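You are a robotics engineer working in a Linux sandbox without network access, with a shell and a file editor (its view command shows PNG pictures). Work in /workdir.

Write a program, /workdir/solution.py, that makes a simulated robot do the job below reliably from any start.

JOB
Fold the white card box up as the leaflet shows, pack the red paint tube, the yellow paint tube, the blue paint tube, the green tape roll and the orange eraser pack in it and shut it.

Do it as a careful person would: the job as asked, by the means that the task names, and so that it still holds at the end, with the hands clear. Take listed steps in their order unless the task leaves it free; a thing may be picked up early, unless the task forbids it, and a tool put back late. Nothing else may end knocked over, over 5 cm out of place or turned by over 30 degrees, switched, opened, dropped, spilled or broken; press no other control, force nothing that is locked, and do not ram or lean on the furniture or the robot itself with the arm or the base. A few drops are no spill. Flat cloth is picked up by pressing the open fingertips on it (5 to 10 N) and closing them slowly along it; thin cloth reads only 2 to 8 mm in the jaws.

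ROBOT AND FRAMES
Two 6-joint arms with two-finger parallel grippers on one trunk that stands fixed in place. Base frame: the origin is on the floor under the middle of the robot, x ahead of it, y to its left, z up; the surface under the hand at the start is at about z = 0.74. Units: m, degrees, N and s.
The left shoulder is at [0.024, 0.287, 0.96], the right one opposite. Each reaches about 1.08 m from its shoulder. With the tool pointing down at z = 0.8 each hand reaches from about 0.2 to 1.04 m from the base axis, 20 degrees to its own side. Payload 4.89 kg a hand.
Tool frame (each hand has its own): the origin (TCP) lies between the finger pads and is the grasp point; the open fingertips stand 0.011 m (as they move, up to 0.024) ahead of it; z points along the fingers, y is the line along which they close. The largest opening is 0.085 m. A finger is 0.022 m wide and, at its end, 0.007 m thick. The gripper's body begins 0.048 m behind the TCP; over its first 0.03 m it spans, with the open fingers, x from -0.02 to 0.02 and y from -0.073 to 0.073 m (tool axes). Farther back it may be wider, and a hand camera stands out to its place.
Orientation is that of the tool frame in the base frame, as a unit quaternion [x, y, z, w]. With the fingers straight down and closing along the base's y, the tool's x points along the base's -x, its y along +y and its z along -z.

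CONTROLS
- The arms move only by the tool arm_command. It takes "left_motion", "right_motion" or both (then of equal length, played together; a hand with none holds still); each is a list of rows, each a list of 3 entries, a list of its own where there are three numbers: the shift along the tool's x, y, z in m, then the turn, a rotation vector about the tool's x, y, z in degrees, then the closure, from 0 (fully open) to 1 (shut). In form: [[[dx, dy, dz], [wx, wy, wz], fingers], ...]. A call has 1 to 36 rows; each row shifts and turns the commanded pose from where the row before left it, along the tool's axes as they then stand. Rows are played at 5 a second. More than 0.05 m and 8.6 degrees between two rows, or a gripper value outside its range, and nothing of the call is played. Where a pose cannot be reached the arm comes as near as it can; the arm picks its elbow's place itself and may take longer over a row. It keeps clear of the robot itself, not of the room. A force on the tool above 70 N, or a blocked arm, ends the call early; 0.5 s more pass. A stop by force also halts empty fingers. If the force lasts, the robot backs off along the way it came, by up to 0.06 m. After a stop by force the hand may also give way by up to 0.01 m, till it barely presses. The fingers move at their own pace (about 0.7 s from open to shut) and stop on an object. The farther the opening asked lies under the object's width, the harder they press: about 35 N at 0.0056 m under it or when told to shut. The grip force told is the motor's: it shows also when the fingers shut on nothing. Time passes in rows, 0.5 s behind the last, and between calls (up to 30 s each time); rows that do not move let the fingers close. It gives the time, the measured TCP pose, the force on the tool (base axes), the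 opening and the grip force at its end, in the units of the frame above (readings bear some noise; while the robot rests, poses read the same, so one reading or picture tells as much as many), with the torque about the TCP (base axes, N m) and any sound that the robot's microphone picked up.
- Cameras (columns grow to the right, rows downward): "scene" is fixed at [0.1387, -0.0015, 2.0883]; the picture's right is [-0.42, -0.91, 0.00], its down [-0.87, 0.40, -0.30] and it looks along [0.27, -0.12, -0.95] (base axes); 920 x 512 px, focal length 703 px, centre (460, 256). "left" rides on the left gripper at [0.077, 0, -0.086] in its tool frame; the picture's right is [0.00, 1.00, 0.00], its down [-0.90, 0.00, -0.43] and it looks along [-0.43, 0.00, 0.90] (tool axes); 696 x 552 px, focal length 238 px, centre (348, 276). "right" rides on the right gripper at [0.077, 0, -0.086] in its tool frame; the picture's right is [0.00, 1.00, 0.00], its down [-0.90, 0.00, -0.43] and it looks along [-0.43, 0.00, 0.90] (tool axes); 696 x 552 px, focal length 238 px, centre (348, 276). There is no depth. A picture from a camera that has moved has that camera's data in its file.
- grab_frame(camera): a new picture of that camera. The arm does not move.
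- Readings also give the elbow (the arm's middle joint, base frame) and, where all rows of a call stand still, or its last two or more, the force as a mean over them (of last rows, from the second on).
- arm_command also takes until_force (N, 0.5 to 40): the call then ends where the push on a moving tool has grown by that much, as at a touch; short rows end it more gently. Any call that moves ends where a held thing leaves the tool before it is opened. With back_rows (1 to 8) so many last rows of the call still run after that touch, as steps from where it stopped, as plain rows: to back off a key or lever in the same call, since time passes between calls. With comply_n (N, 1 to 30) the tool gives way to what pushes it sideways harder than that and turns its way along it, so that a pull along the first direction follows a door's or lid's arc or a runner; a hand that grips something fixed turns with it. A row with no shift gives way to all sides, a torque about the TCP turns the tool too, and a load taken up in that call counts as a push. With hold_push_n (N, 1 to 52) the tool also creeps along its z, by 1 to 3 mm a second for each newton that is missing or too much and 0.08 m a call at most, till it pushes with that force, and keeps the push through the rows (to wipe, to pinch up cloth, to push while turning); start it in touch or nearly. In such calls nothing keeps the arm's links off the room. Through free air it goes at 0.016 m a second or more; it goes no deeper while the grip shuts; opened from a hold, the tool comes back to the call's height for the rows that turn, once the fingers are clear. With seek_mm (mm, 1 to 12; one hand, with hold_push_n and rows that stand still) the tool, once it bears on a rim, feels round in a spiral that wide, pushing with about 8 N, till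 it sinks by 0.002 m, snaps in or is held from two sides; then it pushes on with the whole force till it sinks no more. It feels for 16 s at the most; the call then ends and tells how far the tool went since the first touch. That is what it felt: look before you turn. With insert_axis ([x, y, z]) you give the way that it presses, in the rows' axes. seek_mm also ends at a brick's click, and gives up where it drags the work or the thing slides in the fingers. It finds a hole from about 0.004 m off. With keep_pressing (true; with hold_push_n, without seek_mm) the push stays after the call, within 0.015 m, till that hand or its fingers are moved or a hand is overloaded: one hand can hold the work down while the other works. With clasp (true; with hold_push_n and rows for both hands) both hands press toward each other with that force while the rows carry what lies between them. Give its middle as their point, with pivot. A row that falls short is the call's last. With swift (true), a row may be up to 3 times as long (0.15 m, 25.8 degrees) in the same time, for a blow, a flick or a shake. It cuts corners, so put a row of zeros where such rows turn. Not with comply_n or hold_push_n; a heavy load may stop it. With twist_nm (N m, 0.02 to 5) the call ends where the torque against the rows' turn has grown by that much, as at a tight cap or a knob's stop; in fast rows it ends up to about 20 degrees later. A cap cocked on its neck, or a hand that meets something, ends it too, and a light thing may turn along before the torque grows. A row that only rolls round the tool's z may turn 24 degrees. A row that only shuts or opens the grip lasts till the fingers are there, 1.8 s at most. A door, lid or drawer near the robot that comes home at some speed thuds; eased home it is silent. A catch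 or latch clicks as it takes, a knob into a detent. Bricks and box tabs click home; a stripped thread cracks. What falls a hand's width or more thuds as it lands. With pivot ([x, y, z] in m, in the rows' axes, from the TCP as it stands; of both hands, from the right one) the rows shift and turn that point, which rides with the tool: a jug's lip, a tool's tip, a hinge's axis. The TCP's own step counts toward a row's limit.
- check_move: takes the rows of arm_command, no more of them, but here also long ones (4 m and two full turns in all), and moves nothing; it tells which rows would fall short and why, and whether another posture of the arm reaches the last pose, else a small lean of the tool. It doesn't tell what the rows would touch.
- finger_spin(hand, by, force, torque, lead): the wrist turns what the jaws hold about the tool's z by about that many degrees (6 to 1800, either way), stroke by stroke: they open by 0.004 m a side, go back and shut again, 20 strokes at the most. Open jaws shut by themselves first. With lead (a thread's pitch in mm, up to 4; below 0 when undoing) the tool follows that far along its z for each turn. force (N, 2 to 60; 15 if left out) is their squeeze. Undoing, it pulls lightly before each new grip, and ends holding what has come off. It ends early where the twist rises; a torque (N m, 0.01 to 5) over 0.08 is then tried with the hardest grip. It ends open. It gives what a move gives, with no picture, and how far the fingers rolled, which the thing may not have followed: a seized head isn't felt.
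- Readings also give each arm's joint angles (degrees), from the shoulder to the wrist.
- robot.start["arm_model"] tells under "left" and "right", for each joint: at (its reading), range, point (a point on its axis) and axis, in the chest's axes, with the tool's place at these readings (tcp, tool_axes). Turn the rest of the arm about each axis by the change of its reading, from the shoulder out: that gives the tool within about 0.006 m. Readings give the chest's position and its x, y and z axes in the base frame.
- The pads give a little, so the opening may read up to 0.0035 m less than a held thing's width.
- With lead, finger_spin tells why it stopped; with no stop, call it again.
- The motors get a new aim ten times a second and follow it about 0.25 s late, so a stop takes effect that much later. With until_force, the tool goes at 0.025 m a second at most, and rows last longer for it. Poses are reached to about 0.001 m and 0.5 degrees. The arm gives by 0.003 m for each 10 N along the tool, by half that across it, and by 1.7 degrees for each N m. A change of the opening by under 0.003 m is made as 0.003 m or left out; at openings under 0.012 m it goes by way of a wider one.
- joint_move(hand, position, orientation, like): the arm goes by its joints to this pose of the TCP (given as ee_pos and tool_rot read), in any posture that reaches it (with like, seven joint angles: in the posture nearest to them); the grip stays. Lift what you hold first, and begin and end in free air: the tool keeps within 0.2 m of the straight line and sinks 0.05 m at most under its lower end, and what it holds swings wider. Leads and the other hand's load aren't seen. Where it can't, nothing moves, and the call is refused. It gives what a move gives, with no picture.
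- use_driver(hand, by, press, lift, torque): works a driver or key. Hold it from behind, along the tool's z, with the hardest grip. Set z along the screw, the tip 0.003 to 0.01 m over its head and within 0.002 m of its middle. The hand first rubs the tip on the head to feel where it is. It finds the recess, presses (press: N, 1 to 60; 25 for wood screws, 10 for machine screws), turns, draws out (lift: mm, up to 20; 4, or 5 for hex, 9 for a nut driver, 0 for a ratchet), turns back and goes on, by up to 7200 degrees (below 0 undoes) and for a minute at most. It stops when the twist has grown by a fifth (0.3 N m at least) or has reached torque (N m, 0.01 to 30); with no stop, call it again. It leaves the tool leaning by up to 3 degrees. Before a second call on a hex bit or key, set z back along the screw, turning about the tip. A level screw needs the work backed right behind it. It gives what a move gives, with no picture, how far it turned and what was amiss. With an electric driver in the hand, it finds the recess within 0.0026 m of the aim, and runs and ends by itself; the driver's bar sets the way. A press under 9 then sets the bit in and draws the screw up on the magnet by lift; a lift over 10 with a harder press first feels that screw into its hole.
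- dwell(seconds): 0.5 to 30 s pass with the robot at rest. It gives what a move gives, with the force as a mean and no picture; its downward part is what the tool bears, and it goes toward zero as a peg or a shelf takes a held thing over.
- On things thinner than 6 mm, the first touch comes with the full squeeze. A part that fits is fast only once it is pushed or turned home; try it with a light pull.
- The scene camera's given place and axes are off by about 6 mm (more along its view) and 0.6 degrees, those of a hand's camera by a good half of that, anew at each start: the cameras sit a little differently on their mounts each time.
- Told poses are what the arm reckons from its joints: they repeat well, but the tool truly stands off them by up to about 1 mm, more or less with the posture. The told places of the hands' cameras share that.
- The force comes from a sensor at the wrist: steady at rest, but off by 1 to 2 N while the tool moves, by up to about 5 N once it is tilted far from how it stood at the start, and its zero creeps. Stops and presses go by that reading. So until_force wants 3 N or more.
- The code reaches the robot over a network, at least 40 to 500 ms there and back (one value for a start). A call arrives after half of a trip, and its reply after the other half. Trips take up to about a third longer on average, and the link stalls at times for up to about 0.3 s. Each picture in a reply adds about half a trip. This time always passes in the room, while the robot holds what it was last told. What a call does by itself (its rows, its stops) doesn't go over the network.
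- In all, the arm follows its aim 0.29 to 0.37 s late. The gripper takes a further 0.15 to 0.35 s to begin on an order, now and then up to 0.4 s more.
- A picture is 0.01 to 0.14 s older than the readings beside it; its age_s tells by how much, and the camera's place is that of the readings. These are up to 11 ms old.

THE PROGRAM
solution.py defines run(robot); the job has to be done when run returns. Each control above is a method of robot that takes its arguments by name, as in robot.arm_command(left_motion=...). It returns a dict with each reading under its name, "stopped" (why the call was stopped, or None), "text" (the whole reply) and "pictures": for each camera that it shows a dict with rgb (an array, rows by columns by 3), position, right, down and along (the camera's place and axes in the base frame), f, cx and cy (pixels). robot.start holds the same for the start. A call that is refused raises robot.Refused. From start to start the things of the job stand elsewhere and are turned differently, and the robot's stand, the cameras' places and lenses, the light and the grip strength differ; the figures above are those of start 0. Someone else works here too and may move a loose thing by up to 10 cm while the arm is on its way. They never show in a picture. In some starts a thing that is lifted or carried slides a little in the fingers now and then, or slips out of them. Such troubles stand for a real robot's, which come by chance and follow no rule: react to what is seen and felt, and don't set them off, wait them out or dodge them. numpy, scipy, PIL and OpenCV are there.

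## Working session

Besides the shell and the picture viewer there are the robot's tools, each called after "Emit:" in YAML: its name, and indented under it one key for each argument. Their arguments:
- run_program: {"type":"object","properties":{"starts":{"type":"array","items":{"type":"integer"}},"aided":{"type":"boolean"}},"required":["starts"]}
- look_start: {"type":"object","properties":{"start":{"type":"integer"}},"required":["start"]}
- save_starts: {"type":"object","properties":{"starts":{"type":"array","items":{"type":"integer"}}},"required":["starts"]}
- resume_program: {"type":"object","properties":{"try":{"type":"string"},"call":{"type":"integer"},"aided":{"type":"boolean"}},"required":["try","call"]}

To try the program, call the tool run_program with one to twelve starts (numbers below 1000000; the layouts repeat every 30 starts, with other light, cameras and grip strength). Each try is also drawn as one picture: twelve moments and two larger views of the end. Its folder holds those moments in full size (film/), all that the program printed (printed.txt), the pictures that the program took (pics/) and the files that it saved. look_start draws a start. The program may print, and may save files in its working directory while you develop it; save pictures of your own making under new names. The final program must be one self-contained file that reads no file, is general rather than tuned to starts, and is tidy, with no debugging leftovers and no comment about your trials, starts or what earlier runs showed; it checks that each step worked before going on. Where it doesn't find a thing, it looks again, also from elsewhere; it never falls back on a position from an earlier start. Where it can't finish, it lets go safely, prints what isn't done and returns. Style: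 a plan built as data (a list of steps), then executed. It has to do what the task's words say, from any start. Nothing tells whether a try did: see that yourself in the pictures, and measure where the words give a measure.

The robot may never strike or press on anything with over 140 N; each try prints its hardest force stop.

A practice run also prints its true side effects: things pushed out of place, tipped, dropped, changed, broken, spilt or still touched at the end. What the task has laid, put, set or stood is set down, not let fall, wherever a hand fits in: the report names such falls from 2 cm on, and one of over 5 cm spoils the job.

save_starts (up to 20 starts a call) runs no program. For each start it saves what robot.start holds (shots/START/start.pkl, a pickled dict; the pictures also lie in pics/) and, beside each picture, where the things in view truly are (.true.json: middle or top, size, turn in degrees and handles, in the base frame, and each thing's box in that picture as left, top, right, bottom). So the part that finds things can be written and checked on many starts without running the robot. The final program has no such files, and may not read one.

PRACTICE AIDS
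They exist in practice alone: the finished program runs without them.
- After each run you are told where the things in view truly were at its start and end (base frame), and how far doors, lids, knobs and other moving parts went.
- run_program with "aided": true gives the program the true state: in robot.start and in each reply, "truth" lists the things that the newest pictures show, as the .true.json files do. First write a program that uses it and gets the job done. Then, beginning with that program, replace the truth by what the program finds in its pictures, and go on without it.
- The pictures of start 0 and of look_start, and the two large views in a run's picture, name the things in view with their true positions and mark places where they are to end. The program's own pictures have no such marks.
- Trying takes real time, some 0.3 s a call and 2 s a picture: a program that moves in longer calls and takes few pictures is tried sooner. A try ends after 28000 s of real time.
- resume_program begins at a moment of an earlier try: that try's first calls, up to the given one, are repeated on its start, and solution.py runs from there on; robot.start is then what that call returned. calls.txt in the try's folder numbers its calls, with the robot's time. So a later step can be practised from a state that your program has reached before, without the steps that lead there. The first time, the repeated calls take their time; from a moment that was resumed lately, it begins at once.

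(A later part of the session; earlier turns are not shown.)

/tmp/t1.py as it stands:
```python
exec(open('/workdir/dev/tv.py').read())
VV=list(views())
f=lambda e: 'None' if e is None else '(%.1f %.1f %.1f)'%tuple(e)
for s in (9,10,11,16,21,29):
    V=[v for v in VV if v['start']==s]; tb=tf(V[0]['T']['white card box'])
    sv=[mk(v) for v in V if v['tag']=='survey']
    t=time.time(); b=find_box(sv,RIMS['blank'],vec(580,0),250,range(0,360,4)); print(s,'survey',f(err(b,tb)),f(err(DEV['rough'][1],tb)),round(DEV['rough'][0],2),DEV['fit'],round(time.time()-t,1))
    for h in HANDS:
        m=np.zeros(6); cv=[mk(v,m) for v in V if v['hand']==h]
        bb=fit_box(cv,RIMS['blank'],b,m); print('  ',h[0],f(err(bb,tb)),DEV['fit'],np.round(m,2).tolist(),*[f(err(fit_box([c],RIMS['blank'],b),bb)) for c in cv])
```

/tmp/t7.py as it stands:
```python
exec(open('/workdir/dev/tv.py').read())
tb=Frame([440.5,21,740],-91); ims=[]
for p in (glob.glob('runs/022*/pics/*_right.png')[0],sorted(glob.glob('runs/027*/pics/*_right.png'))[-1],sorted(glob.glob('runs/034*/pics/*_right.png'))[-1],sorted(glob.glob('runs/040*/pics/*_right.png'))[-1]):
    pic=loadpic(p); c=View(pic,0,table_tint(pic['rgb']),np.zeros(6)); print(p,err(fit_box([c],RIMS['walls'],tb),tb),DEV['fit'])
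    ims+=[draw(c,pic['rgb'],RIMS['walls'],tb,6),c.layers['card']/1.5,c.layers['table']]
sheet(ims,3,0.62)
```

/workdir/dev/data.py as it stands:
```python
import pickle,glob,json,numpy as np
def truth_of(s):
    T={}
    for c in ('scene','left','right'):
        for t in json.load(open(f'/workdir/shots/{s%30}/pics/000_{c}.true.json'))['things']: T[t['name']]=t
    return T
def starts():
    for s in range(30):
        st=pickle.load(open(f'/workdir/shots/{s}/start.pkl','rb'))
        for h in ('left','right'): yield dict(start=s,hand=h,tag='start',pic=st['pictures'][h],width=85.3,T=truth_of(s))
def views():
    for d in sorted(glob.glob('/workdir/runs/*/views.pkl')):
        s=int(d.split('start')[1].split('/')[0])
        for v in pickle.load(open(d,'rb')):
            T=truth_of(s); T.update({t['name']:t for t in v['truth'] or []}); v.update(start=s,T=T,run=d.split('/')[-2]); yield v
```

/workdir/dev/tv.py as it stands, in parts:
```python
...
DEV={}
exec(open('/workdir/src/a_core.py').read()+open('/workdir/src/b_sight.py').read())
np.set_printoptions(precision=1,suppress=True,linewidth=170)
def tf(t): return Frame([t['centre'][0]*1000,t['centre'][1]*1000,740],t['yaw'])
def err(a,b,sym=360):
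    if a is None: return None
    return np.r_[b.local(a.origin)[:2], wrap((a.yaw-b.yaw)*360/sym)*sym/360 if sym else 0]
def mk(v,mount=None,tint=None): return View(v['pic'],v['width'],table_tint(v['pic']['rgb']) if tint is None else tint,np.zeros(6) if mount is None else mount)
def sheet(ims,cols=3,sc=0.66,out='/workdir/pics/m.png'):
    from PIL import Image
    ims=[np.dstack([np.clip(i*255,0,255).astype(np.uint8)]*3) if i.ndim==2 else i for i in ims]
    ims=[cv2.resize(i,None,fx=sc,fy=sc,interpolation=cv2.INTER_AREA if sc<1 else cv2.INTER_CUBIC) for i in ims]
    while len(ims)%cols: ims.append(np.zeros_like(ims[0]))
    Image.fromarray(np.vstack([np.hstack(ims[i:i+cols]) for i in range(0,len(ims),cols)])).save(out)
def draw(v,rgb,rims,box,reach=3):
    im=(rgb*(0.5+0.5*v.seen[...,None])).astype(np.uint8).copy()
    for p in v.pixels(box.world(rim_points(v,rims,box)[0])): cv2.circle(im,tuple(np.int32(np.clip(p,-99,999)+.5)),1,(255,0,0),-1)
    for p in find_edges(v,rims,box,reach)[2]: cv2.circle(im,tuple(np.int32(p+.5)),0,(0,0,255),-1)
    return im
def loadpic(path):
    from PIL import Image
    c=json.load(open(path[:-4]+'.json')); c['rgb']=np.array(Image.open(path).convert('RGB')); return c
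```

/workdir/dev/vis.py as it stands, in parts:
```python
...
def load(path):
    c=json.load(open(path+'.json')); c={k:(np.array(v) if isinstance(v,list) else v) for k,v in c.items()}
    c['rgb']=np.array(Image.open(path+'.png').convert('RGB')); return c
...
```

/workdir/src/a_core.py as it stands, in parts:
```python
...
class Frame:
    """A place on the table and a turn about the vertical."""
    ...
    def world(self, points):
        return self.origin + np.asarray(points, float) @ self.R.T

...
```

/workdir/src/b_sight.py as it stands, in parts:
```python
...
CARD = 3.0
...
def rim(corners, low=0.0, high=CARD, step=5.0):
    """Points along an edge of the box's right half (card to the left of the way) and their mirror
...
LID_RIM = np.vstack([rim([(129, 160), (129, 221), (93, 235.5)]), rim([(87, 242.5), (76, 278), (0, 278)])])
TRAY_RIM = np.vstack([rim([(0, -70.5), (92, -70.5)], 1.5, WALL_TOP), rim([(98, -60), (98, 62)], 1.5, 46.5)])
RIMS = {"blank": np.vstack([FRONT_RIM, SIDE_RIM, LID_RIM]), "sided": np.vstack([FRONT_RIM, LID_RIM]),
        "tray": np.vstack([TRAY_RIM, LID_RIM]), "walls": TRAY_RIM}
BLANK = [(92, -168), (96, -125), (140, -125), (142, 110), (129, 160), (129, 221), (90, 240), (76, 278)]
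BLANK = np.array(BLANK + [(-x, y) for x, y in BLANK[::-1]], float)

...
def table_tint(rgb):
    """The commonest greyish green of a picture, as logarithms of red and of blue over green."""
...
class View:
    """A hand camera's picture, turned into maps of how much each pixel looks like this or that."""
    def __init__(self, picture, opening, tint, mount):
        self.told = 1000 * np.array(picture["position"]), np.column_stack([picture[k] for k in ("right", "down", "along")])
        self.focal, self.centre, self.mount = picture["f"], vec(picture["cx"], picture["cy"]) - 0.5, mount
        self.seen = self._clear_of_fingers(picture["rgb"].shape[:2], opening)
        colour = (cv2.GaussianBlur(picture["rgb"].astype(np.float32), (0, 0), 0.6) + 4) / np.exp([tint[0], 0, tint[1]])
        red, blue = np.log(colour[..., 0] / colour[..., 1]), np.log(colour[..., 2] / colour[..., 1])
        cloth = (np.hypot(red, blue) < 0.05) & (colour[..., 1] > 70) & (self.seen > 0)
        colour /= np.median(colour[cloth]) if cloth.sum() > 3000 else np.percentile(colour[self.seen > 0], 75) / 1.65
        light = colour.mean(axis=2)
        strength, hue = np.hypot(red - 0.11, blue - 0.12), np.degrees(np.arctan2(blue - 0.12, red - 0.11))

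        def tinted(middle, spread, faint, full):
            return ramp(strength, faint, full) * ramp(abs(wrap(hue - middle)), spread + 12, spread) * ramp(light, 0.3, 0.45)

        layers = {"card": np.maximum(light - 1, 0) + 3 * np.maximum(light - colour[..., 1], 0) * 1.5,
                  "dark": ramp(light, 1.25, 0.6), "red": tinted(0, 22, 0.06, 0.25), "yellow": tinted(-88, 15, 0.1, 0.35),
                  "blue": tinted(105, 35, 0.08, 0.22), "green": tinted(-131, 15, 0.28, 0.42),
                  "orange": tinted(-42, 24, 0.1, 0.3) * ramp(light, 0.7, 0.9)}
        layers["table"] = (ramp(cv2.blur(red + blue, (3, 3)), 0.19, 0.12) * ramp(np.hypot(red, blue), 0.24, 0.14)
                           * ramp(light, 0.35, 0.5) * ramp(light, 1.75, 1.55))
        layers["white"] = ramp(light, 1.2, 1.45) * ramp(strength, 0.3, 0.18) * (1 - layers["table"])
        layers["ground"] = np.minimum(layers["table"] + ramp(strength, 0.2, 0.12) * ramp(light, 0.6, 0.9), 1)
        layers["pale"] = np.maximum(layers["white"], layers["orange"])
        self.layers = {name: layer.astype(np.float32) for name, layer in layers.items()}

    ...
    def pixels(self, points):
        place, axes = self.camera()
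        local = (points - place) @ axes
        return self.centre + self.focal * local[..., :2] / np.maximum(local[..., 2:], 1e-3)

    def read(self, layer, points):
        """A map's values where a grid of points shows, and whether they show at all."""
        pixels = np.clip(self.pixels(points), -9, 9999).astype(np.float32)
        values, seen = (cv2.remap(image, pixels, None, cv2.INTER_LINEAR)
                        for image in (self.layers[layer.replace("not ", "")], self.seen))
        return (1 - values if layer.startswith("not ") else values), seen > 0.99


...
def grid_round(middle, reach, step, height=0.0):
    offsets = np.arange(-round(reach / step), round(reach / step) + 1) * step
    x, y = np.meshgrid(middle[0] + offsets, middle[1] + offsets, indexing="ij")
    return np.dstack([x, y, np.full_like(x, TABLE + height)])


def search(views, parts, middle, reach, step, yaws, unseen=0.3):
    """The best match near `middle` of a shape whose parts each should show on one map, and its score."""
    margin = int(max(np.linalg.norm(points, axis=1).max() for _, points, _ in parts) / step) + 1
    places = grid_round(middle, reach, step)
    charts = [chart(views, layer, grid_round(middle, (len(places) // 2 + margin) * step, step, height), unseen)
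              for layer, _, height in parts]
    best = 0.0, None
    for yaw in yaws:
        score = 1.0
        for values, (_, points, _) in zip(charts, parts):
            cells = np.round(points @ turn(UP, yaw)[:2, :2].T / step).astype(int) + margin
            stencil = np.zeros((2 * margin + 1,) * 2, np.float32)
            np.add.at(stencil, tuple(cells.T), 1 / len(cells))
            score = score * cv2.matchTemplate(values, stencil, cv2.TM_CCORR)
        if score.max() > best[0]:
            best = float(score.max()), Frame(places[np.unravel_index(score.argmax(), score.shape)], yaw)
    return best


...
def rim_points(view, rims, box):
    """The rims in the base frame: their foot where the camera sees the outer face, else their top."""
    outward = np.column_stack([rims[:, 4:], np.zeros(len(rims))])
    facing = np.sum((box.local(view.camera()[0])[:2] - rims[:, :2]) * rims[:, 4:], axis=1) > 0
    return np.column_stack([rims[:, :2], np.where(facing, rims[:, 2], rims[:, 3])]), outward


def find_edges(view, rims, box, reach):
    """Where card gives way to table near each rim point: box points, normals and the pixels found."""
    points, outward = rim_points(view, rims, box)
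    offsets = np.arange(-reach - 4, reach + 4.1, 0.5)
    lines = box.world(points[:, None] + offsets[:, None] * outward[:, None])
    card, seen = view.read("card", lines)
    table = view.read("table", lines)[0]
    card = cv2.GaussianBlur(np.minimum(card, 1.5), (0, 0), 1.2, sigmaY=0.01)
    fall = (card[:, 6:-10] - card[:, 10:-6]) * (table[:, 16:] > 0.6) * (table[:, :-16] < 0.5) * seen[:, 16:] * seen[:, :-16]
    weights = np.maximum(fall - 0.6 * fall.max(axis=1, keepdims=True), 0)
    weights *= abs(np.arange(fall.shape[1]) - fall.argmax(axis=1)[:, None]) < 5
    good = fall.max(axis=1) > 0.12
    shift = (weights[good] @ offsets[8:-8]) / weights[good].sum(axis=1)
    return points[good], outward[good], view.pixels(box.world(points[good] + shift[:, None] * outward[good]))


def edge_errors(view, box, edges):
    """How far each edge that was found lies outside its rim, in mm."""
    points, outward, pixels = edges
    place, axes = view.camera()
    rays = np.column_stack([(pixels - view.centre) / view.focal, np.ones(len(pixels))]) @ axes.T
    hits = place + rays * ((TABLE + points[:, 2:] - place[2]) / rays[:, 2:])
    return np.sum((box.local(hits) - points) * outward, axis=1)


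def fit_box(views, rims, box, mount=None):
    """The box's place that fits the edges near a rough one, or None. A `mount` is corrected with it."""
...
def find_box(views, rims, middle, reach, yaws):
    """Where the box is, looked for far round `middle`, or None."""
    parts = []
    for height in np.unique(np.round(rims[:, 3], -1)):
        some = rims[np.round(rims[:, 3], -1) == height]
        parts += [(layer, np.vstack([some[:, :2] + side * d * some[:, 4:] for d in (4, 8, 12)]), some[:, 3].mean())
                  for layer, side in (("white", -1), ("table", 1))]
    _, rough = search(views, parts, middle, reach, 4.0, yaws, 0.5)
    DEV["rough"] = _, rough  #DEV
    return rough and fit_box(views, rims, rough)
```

View /workdir/pics/m.png

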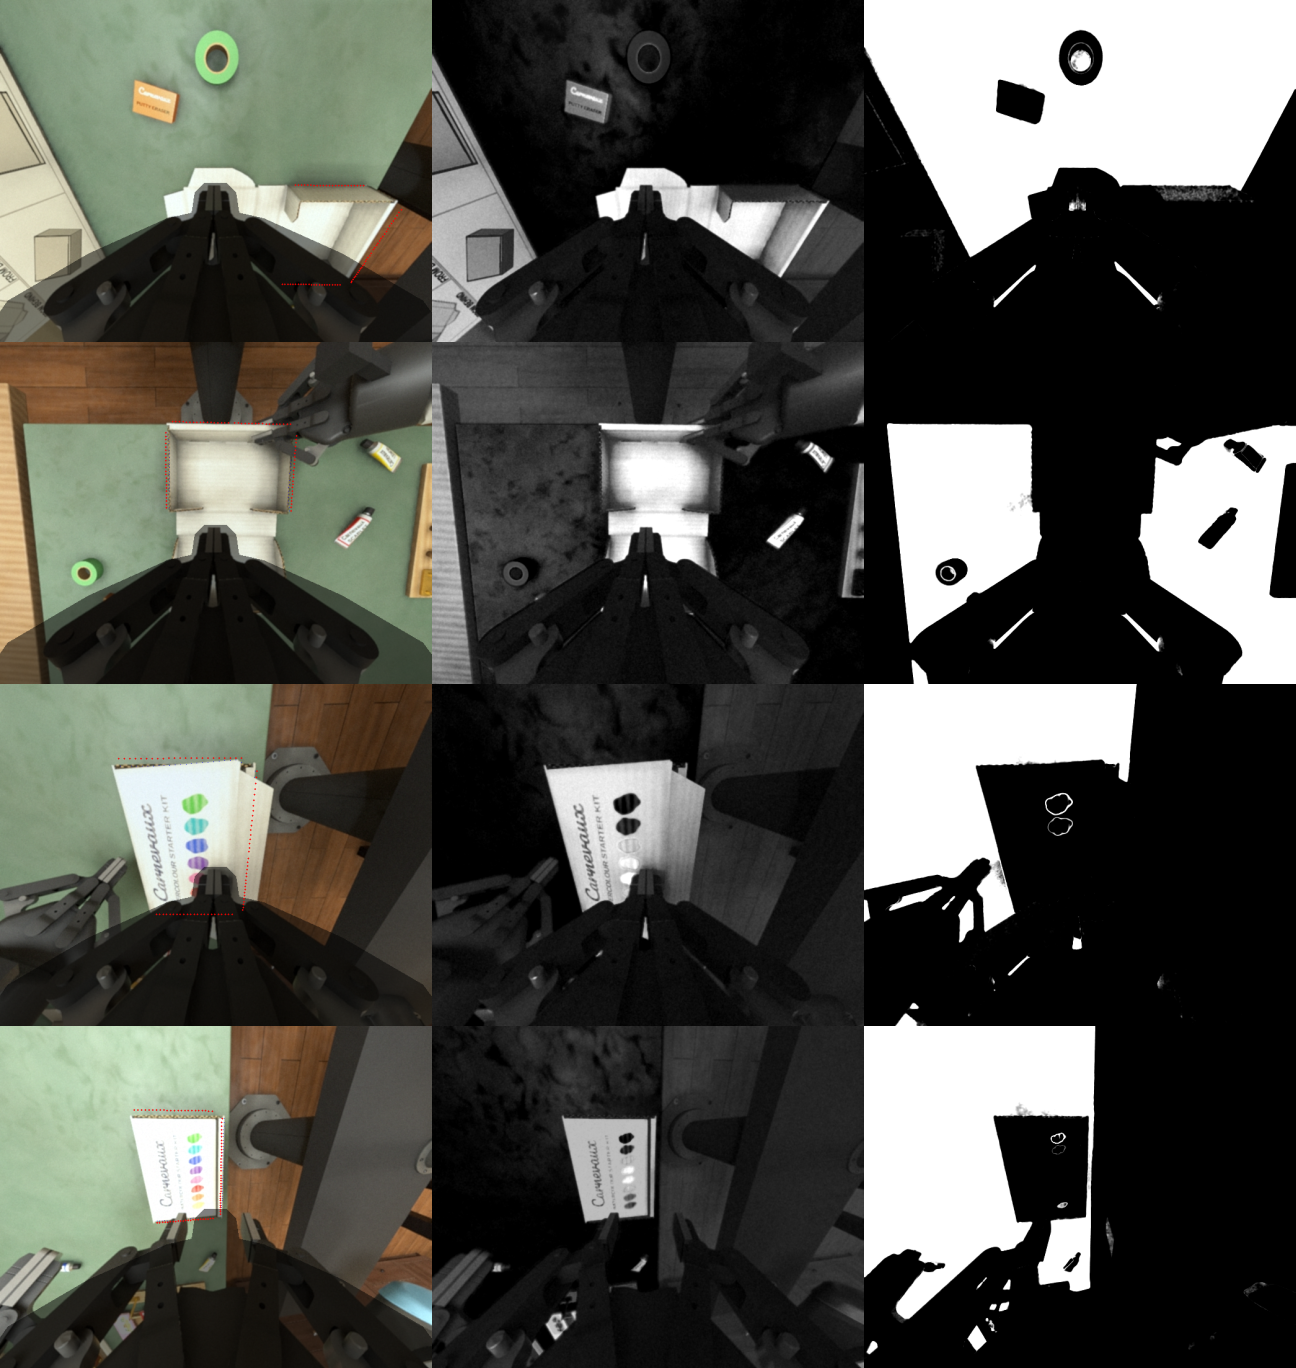

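```bash
cd /workdir; python3 - <<'E'
p='src/b_sight.py'; s=open(p).read()
a=s.index("def find_edges"); b=s.index("def edge_errors")
s=s[:a]+'''def find_edges(view, rims, box, reach):
    """Where the card ends near each rim point: the points, their normals and the pixels found."""
    points, outward = rim_points(view, rims, box)
    offsets = np.arange(-reach - 4, reach + 4.1, 0.5)
    lines = box.world(points[:, None] + offsets[:, None] * outward[:, None])
    (card, seen), (table, _), (white, _) = (view.read(layer, lines) for layer in ("card", "table", "white"))
    card = cv2.GaussianBlur(np.minimum(card, 1.5) + 0.6 * (1 - table), (0, 0), 1.2, sigmaY=0.01)
    inside, outside = np.s_[:, :-16], np.s_[:, 16:]
    border = (table[outside] > 0.6) & (table[inside] < 0.5) | (white[inside] > 0.8) & (card[outside] < 1.1)
    fall = (card[:, 6:-10] - card[:, 10:-6]) * border * seen[inside] * seen[outside]
    weights = np.maximum(fall - 0.6 * fall.max(axis=1, keepdims=True), 0)
    weights *= abs(np.arange(fall.shape[1]) - fall.argmax(axis=1)[:, None]) < 5
    good = fall.max(axis=1) > 0.2
    shift = (weights[good] @ offsets[8:-8]) / weights[good].sum(axis=1)
    return points[good], outward[good], view.pixels(box.world(points[good] + shift[:, None] * outward[good]))


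'''+s[b:]
s=s.replace('''np.maximum(light - 1, 0) + 3 * np.maximum(light - colour[..., 1], 0) * 1.5''','''np.maximum(light - 1, 0) + 4.5 * np.maximum(light - colour[..., 1], 0)''')
s=s.replace('''    offsets = np.arange(-round(reach / step), round(reach / step) + 1) * step
    x, y = np.meshgrid(middle[0] + offsets, middle[1] + offsets, indexing="ij")''','''    cells = np.round(np.broadcast_to(reach, 2) / step)
    x, y = np.meshgrid(*(middle[i] + step * np.arange(-cells[i], cells[i] + 1) for i in (0, 1)), indexing="ij")''')
s=s.replace("grid_round(middle, (len(places) // 2 + margin) * step, step, height)","grid_round(middle, (np.array(places.shape[:2]) // 2 + margin) * step, step, height)")
s=s.replace('''    for height in np.unique(np.round(rims[:, 3], -1)):
        some = rims[np.round(rims[:, 3], -1) == height]
        parts += [(layer, np.vstack([some[:, :2] + side * d * some[:, 4:] for d in (4, 8, 12)]), some[:, 3].mean())
                  for layer, side in (("white", -1), ("table", 1))]''','''    for some, card in ((rims[rims[:, 3] == CARD], "white"), (rims[rims[:, 3] > CARD], "not table")):
        parts += [(layer, np.vstack([some[:, :2] + side * d * some[:, 4:] for d in (4, 8, 12)]), some[:, 3].mean())
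                  for layer, side in ((card, -1), ("table", 1)) if len(some)]''')
s+='''

def stamp(mask, grid, outline):
    """Marks a polygon of base-frame points on a mask that lies over `grid`."""
    cells = (outline[:, :2] - grid[0, 0, :2]) / (grid[1, 0, 0] - grid[0, 0, 0])
    cv2.fillPoly(mask, [np.int32(np.round(cells[:, ::-1]))], 1)


def find_room(views, box):
    """The near right and far left corners of the stretch of table that bears only the blank and small things."""
    grid = grid_round(box.origin, 650, 4.0)
    free = np.max([values * seen for values, seen in (view.read("table", grid) for view in views)], axis=0)
    blank = np.zeros(free.shape, np.uint8)
    stamp(blank, grid, box.world(BLANK))
    taken = (cv2.blur(free, (3, 3)) < 0.5) & (cv2.dilate(blank, np.ones((7, 7))) == 0)
    _, labels, stats, _ = cv2.connectedComponentsWithStats(taken.astype(np.uint8))
    taken &= stats[labels, cv2.CC_STAT_AREA] * 16 > 7000
    limits = np.array([[-20, -20], [20, 20]]) + len(grid) // 2
    for _ in range(len(grid) // 2 - 21):
        for end, axis in ((0, 1), (1, 1), (0, 0), (1, 0)):
            wider = limits.copy()
            wider[end, axis] += 2 * end - 1
            if not taken[wider[0, 0]:wider[1, 0] + 1, wider[0, 1]:wider[1, 1] + 1].any():
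                limits = wider
    DEV["taken"] = taken, limits  #DEV
    return grid[limits[:, 0], limits[:, 1], :2]
'''
s=s.replace('''BLANK = np.array(BLANK + [(-x, y) for x, y in BLANK[::-1]], float)''','''BLANK = np.array([(x, y, 0) for x, y in BLANK] + [(-x, y, 0) for x, y in BLANK[::-1]], float)''')
open(p,'w').write(s)
E
python3 /tmp/t1.py | cut -c1-75; python3 /tmp/t7.py
cat > /tmp/t8.py <<'E'
exec(open('/workdir/dev/tv.py').read())
VV=list(views()); ims=[]
for s in (9,10,11,16,21,29):
    V=[v for v in VV if v['start']==s]; tb=tf(V[0]['T']['white card box'])
    r=find_room([mk(v) for v in V if v['tag']=='survey'],tb); print(s,r.ravel(),r[1]-r[0],tb.origin[:2],tb.yaw)
    im=DEV['taken'][0]*0.5; l=DEV['taken'][1]; cv2.rectangle(im,tuple(l[0,::-1]),tuple(l[1,::-1]),1); ims.append(im[::-1,::-1])
sheet(ims,6,0.7)
for s in range(30):
    for c in ('scene','left','right'):
        for t in json.load(open(f'/workdir/shots/{s}/pics/000_{c}.true.json'))['things']:
            if t['name']=='leaflet': print(s,t)
E
python3 /tmp/t8.py | cut -c1-220 | head -20
```

```text
9 survey (-2.4 -1.5 0.6) (-1.4 -4.0 0.0) 0.72 n223/273 eig92 bare0.00 bloat
   l (0.4 1.2 0.6) n673/685 eig275 bare0.00 bloat0.62 rms0.30 [0.08, -0.17,
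   r (-0.3 0.1 0.6) n547/595 eig209 bare0.00 bloat0.49 rms0.35 [-0.0, 0.28,
10 survey (5.3 -1.1 -0.4) (4.3 1.0 1.0) 0.7 n199/277 eig76 bare0.09 bloat2.
   l (-0.2 -0.3 -0.8) n684/695 eig270 bare0.00 bloat1.13 rms0.34 [0.15, -0.
   r (0.3 0.0 -0.6) n592/598 eig233 bare0.00 bloat0.23 rms0.34 [-0.1, 0.03,
11 survey (2.5 0.7 0.4) (2.9 1.2 2.0) 0.79 n212/320 eig81 bare0.00 bloat-0.
   l (0.7 1.1 0.6) n616/649 eig244 bare0.00 bloat-0.15 rms0.37 [0.15, -0.06
   r (0.3 0.7 0.4) n667/698 eig268 bare0.00 bloat-0.23 rms0.44 [-0.14, -0.2
16 survey (3.0 1.7 -0.0) (1.9 2.1 1.0) 0.87 n189/305 eig71 bare0.00 bloat-0
   l (0.2 0.7 0.2) n634/640 eig246 bare0.00 bloat0.11 rms0.28 [0.37, -0.06,
   r (0.8 1.1 0.2) n678/688 eig265 bare0.00 bloat0.30 rms0.32 [0.21, 0.39, 
21 survey (0.4 -2.2 -0.6) (-1.3 -0.6 -2.0) 0.78 n235/244 eig105 bare0.00 bl
   l (-0.3 -0.5 -0.4) n654/694 eig238 bare0.00 bloat0.57 rms0.29 [-0.09, 0.
   r (1.1 -0.3 -0.4) n547/581 eig197 bare0.00 bloat0.18 rms0.22 [-0.07, 0.0
29 survey (0.4 2.9 -0.2) (3.4 3.7 1.0) 0.75 n271/307 eig117 bare0.00 bloat1
   l (0.4 0.4 -0.0) n667/667 eig269 bare0.00 bloat0.91 rms0.30 [0.2, -0.1, 
   r (-1.2 -0.6 -0.1) n621/645 eig257 bare0.00 bloat0.24 rms0.30 [0.18, -0.
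runs/022_start8/pics/154_right.png [-0.2 11.7  0.8] n45/44 eig5 bare0.00 bloat-0.00 rms0.20
runs/027_start8/pics/217_right.png [ 1.  -1.4  0.2] n67/80 eig8 bare0.00 bloat-2.81 rms0.09
runs/034_start8/pics/215_right.png None n25/52 eig1 bare0.00 bloat0.00 rms0.11
runs/040_start8/pics/243_right.png None n27/66 eig1 bare0.00 bloat-2.85 rms0.12
9 [ 397. -137.  889.  483.] [492. 620.] [645. 111.] 64.0
10 [ 394. -152.  906.  412.] [512. 564.] [570. 140.] -77.0
11 [ 351. -457.  871.  287.] [520. 744.] [563. -37.] -94.0
16 [ 450. -358.  954.  378.] [504. 736.] [634. -46.] -93.0
21 [297. -83. 841. 433.] [544. 516.] [641. 149.] 18.0
29 [ 343. -356.  843.  360.] [500. 716.] [627.  48.] 79.0
5 {'name': 'leaflet', 'centre': [0.89, -0.079, 0.873], 'size': [0.42, 0.193, 0.265], 'yaw': -100.0, 'tilt': 0, 'foot_top_z': [0.74, 1.005], 'box': [485, 0, 819, 192]}
5 {'name': 'leaflet', 'centre': [0.89, -0.079, 0.873], 'size': [0.42, 0.193, 0.265], 'yaw': -100.0, 'tilt': 0, 'foot_top_z': [0.74, 1.005], 'box': [0, 277, 222, 509]}
5 {'name': 'leaflet', 'centre': [0.89, -0.079, 0.873], 'size': [0.42, 0.193, 0.265], 'yaw': -100.0, 'tilt': 0, 'foot_top_z': [0.74, 1.005], 'box': [298, 276, 654, 552]}
```

View /workdir/pics/m.png

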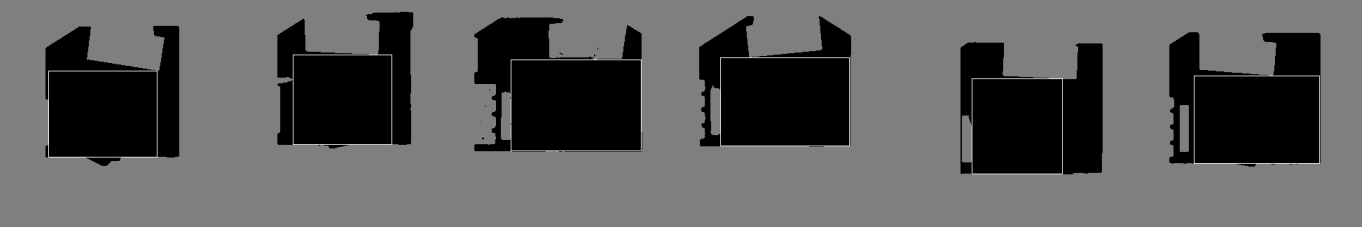

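```bash
cd /workdir; python3 - <<'E'
p='src/b_sight.py'; s=open(p).read()
a=s.index("    limits = np.array([[-20"); b=s.index('    DEV["taken"]')
s=s[:a]+'''    middle = len(grid) // 2
    runs = np.column_stack([taken[:, middle::-1].argmax(axis=1), taken[:, middle:].argmax(axis=1)])
    near, far = np.minimum.accumulate(runs[middle::-1]), np.minimum.accumulate(runs[middle:])
    spans = np.minimum(near[:, None], far[None])
    areas = spans.sum(axis=2) * np.add.outer(range(len(near)), range(len(far))) ** 2
    i, j = np.unravel_index(areas.argmax(), areas.shape)
    limits = middle + np.array([[-i, 1 - spans[i, j, 0]], [j, spans[i, j, 1] - 1]])
'''+s[b:]
s=s.replace("rim([(98, -60), (98, 62)], 1.5, 46.5)","rim([(96, -60), (96, 62)], 1.5, 46.5)")
open(p,'w').write(s)
E
python3 /tmp/t8.py | head -6
cat > /tmp/t7.py <<'E'
exec(open('/workdir/dev/tv.py').read())
tb=Frame([440.5,21,740],-91); ims=[]
p=glob.glob('runs/022*/pics/154_right.png')[0]
pic=loadpic(p); c=View(pic,0,table_tint(pic['rgb']),np.zeros(6)); b=fit_box([c],RIMS['walls'],tb); print(p,err(b,tb),DEV['fit'])
ims+=[draw(c,pic['rgb'],RIMS['walls'],x,12)[270:520,420:] for x in (tb,b)]
sheet(ims,2,2.5)
E
python3 /tmp/t7.py; grep -n "box" runs/022*/printed.txt | sed -n 1,12p | cut -c1-100
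```

```text
9 [ 401. -257.  889.  483.] [488. 740.] [645. 111.] 64.0
10 [ 398. -256.  906.  412.] [508. 668.] [570. 140.] -77.0
11 [ 351. -457.  871.  287.] [520. 744.] [563. -37.] -94.0
16 [ 450. -358.  954.  378.] [504. 736.] [634. -46.] -93.0
21 [ 305. -303.  837.  433.] [532. 736.] [641. 149.] 18.0
29 [ 347. -360.  843.  388.] [496. 748.] [627.  48.] 79.0
runs/022_start8/pics/154_right.png [ 1.8 11.7  0.8] n45/45 eig5 bare0.00 bloat-0.00 rms0.17
5:   (7) moved box [0.44, 0.021, 0.742] -90.0 0 fw=89 iw=94 lbe=94 ls=90 rbe=95 rs=91 wt=85
6:   (12)  box [0.44, 0.02, 0.742] -90.0 0 lbe=94 ls=90 rbe=95 rs=91
7:   (14) first box [0.44, 0.021, 0.742] -90.0 0 lbe=94 ls=90 rbe=95 rlw=11 rs=91
8:   (15) ajar box [0.44, 0.021, 0.742] -90.0 0 lbe=94 ls=90 rbe=95 rlw=1 rs=91
9:   (16) second box [0.441, 0.021, 0.742] -90.0 0 lbe=94 ls=90 rbe=95 rlw=41 rs=91
10:   (17) reached box [0.441, 0.021, 0.742] -90.0 0 lbe=94 ls=90 rbe=95 rlw=162 rs=91
13:   (18) over box [0.441, 0.021, 0.742] -90.0 0 lbe=94 ls=90 rbe=95 rlw=163 rs=91
14:   (19) rest box [0.441, 0.021, 0.742] -90.0 0 lbe=94 ls=90 rbe=95 rlw=96 rs=91
15:   (24)  box [0.441, 0.021, 0.742] -90.0 0 lbe=94 ls=90 rbe=95 rlw=96 rs=91
16:   (26) first box [0.441, 0.02, 0.742] -90.0 0 lbe=94 llw=12 ls=90 rbe=95 rlw=96 rs=91
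17:   (27) ajar box [0.441, 0.02, 0.742] -90.0 0 lbe=94 llw=1 ls=90 rbe=95 rlw=96 rs=91
18:   (28) second box [0.441, 0.02, 0.742] -90.0 0 lbe=94 llw=41 ls=90 rbe=95 rlw=96 rs=91
```

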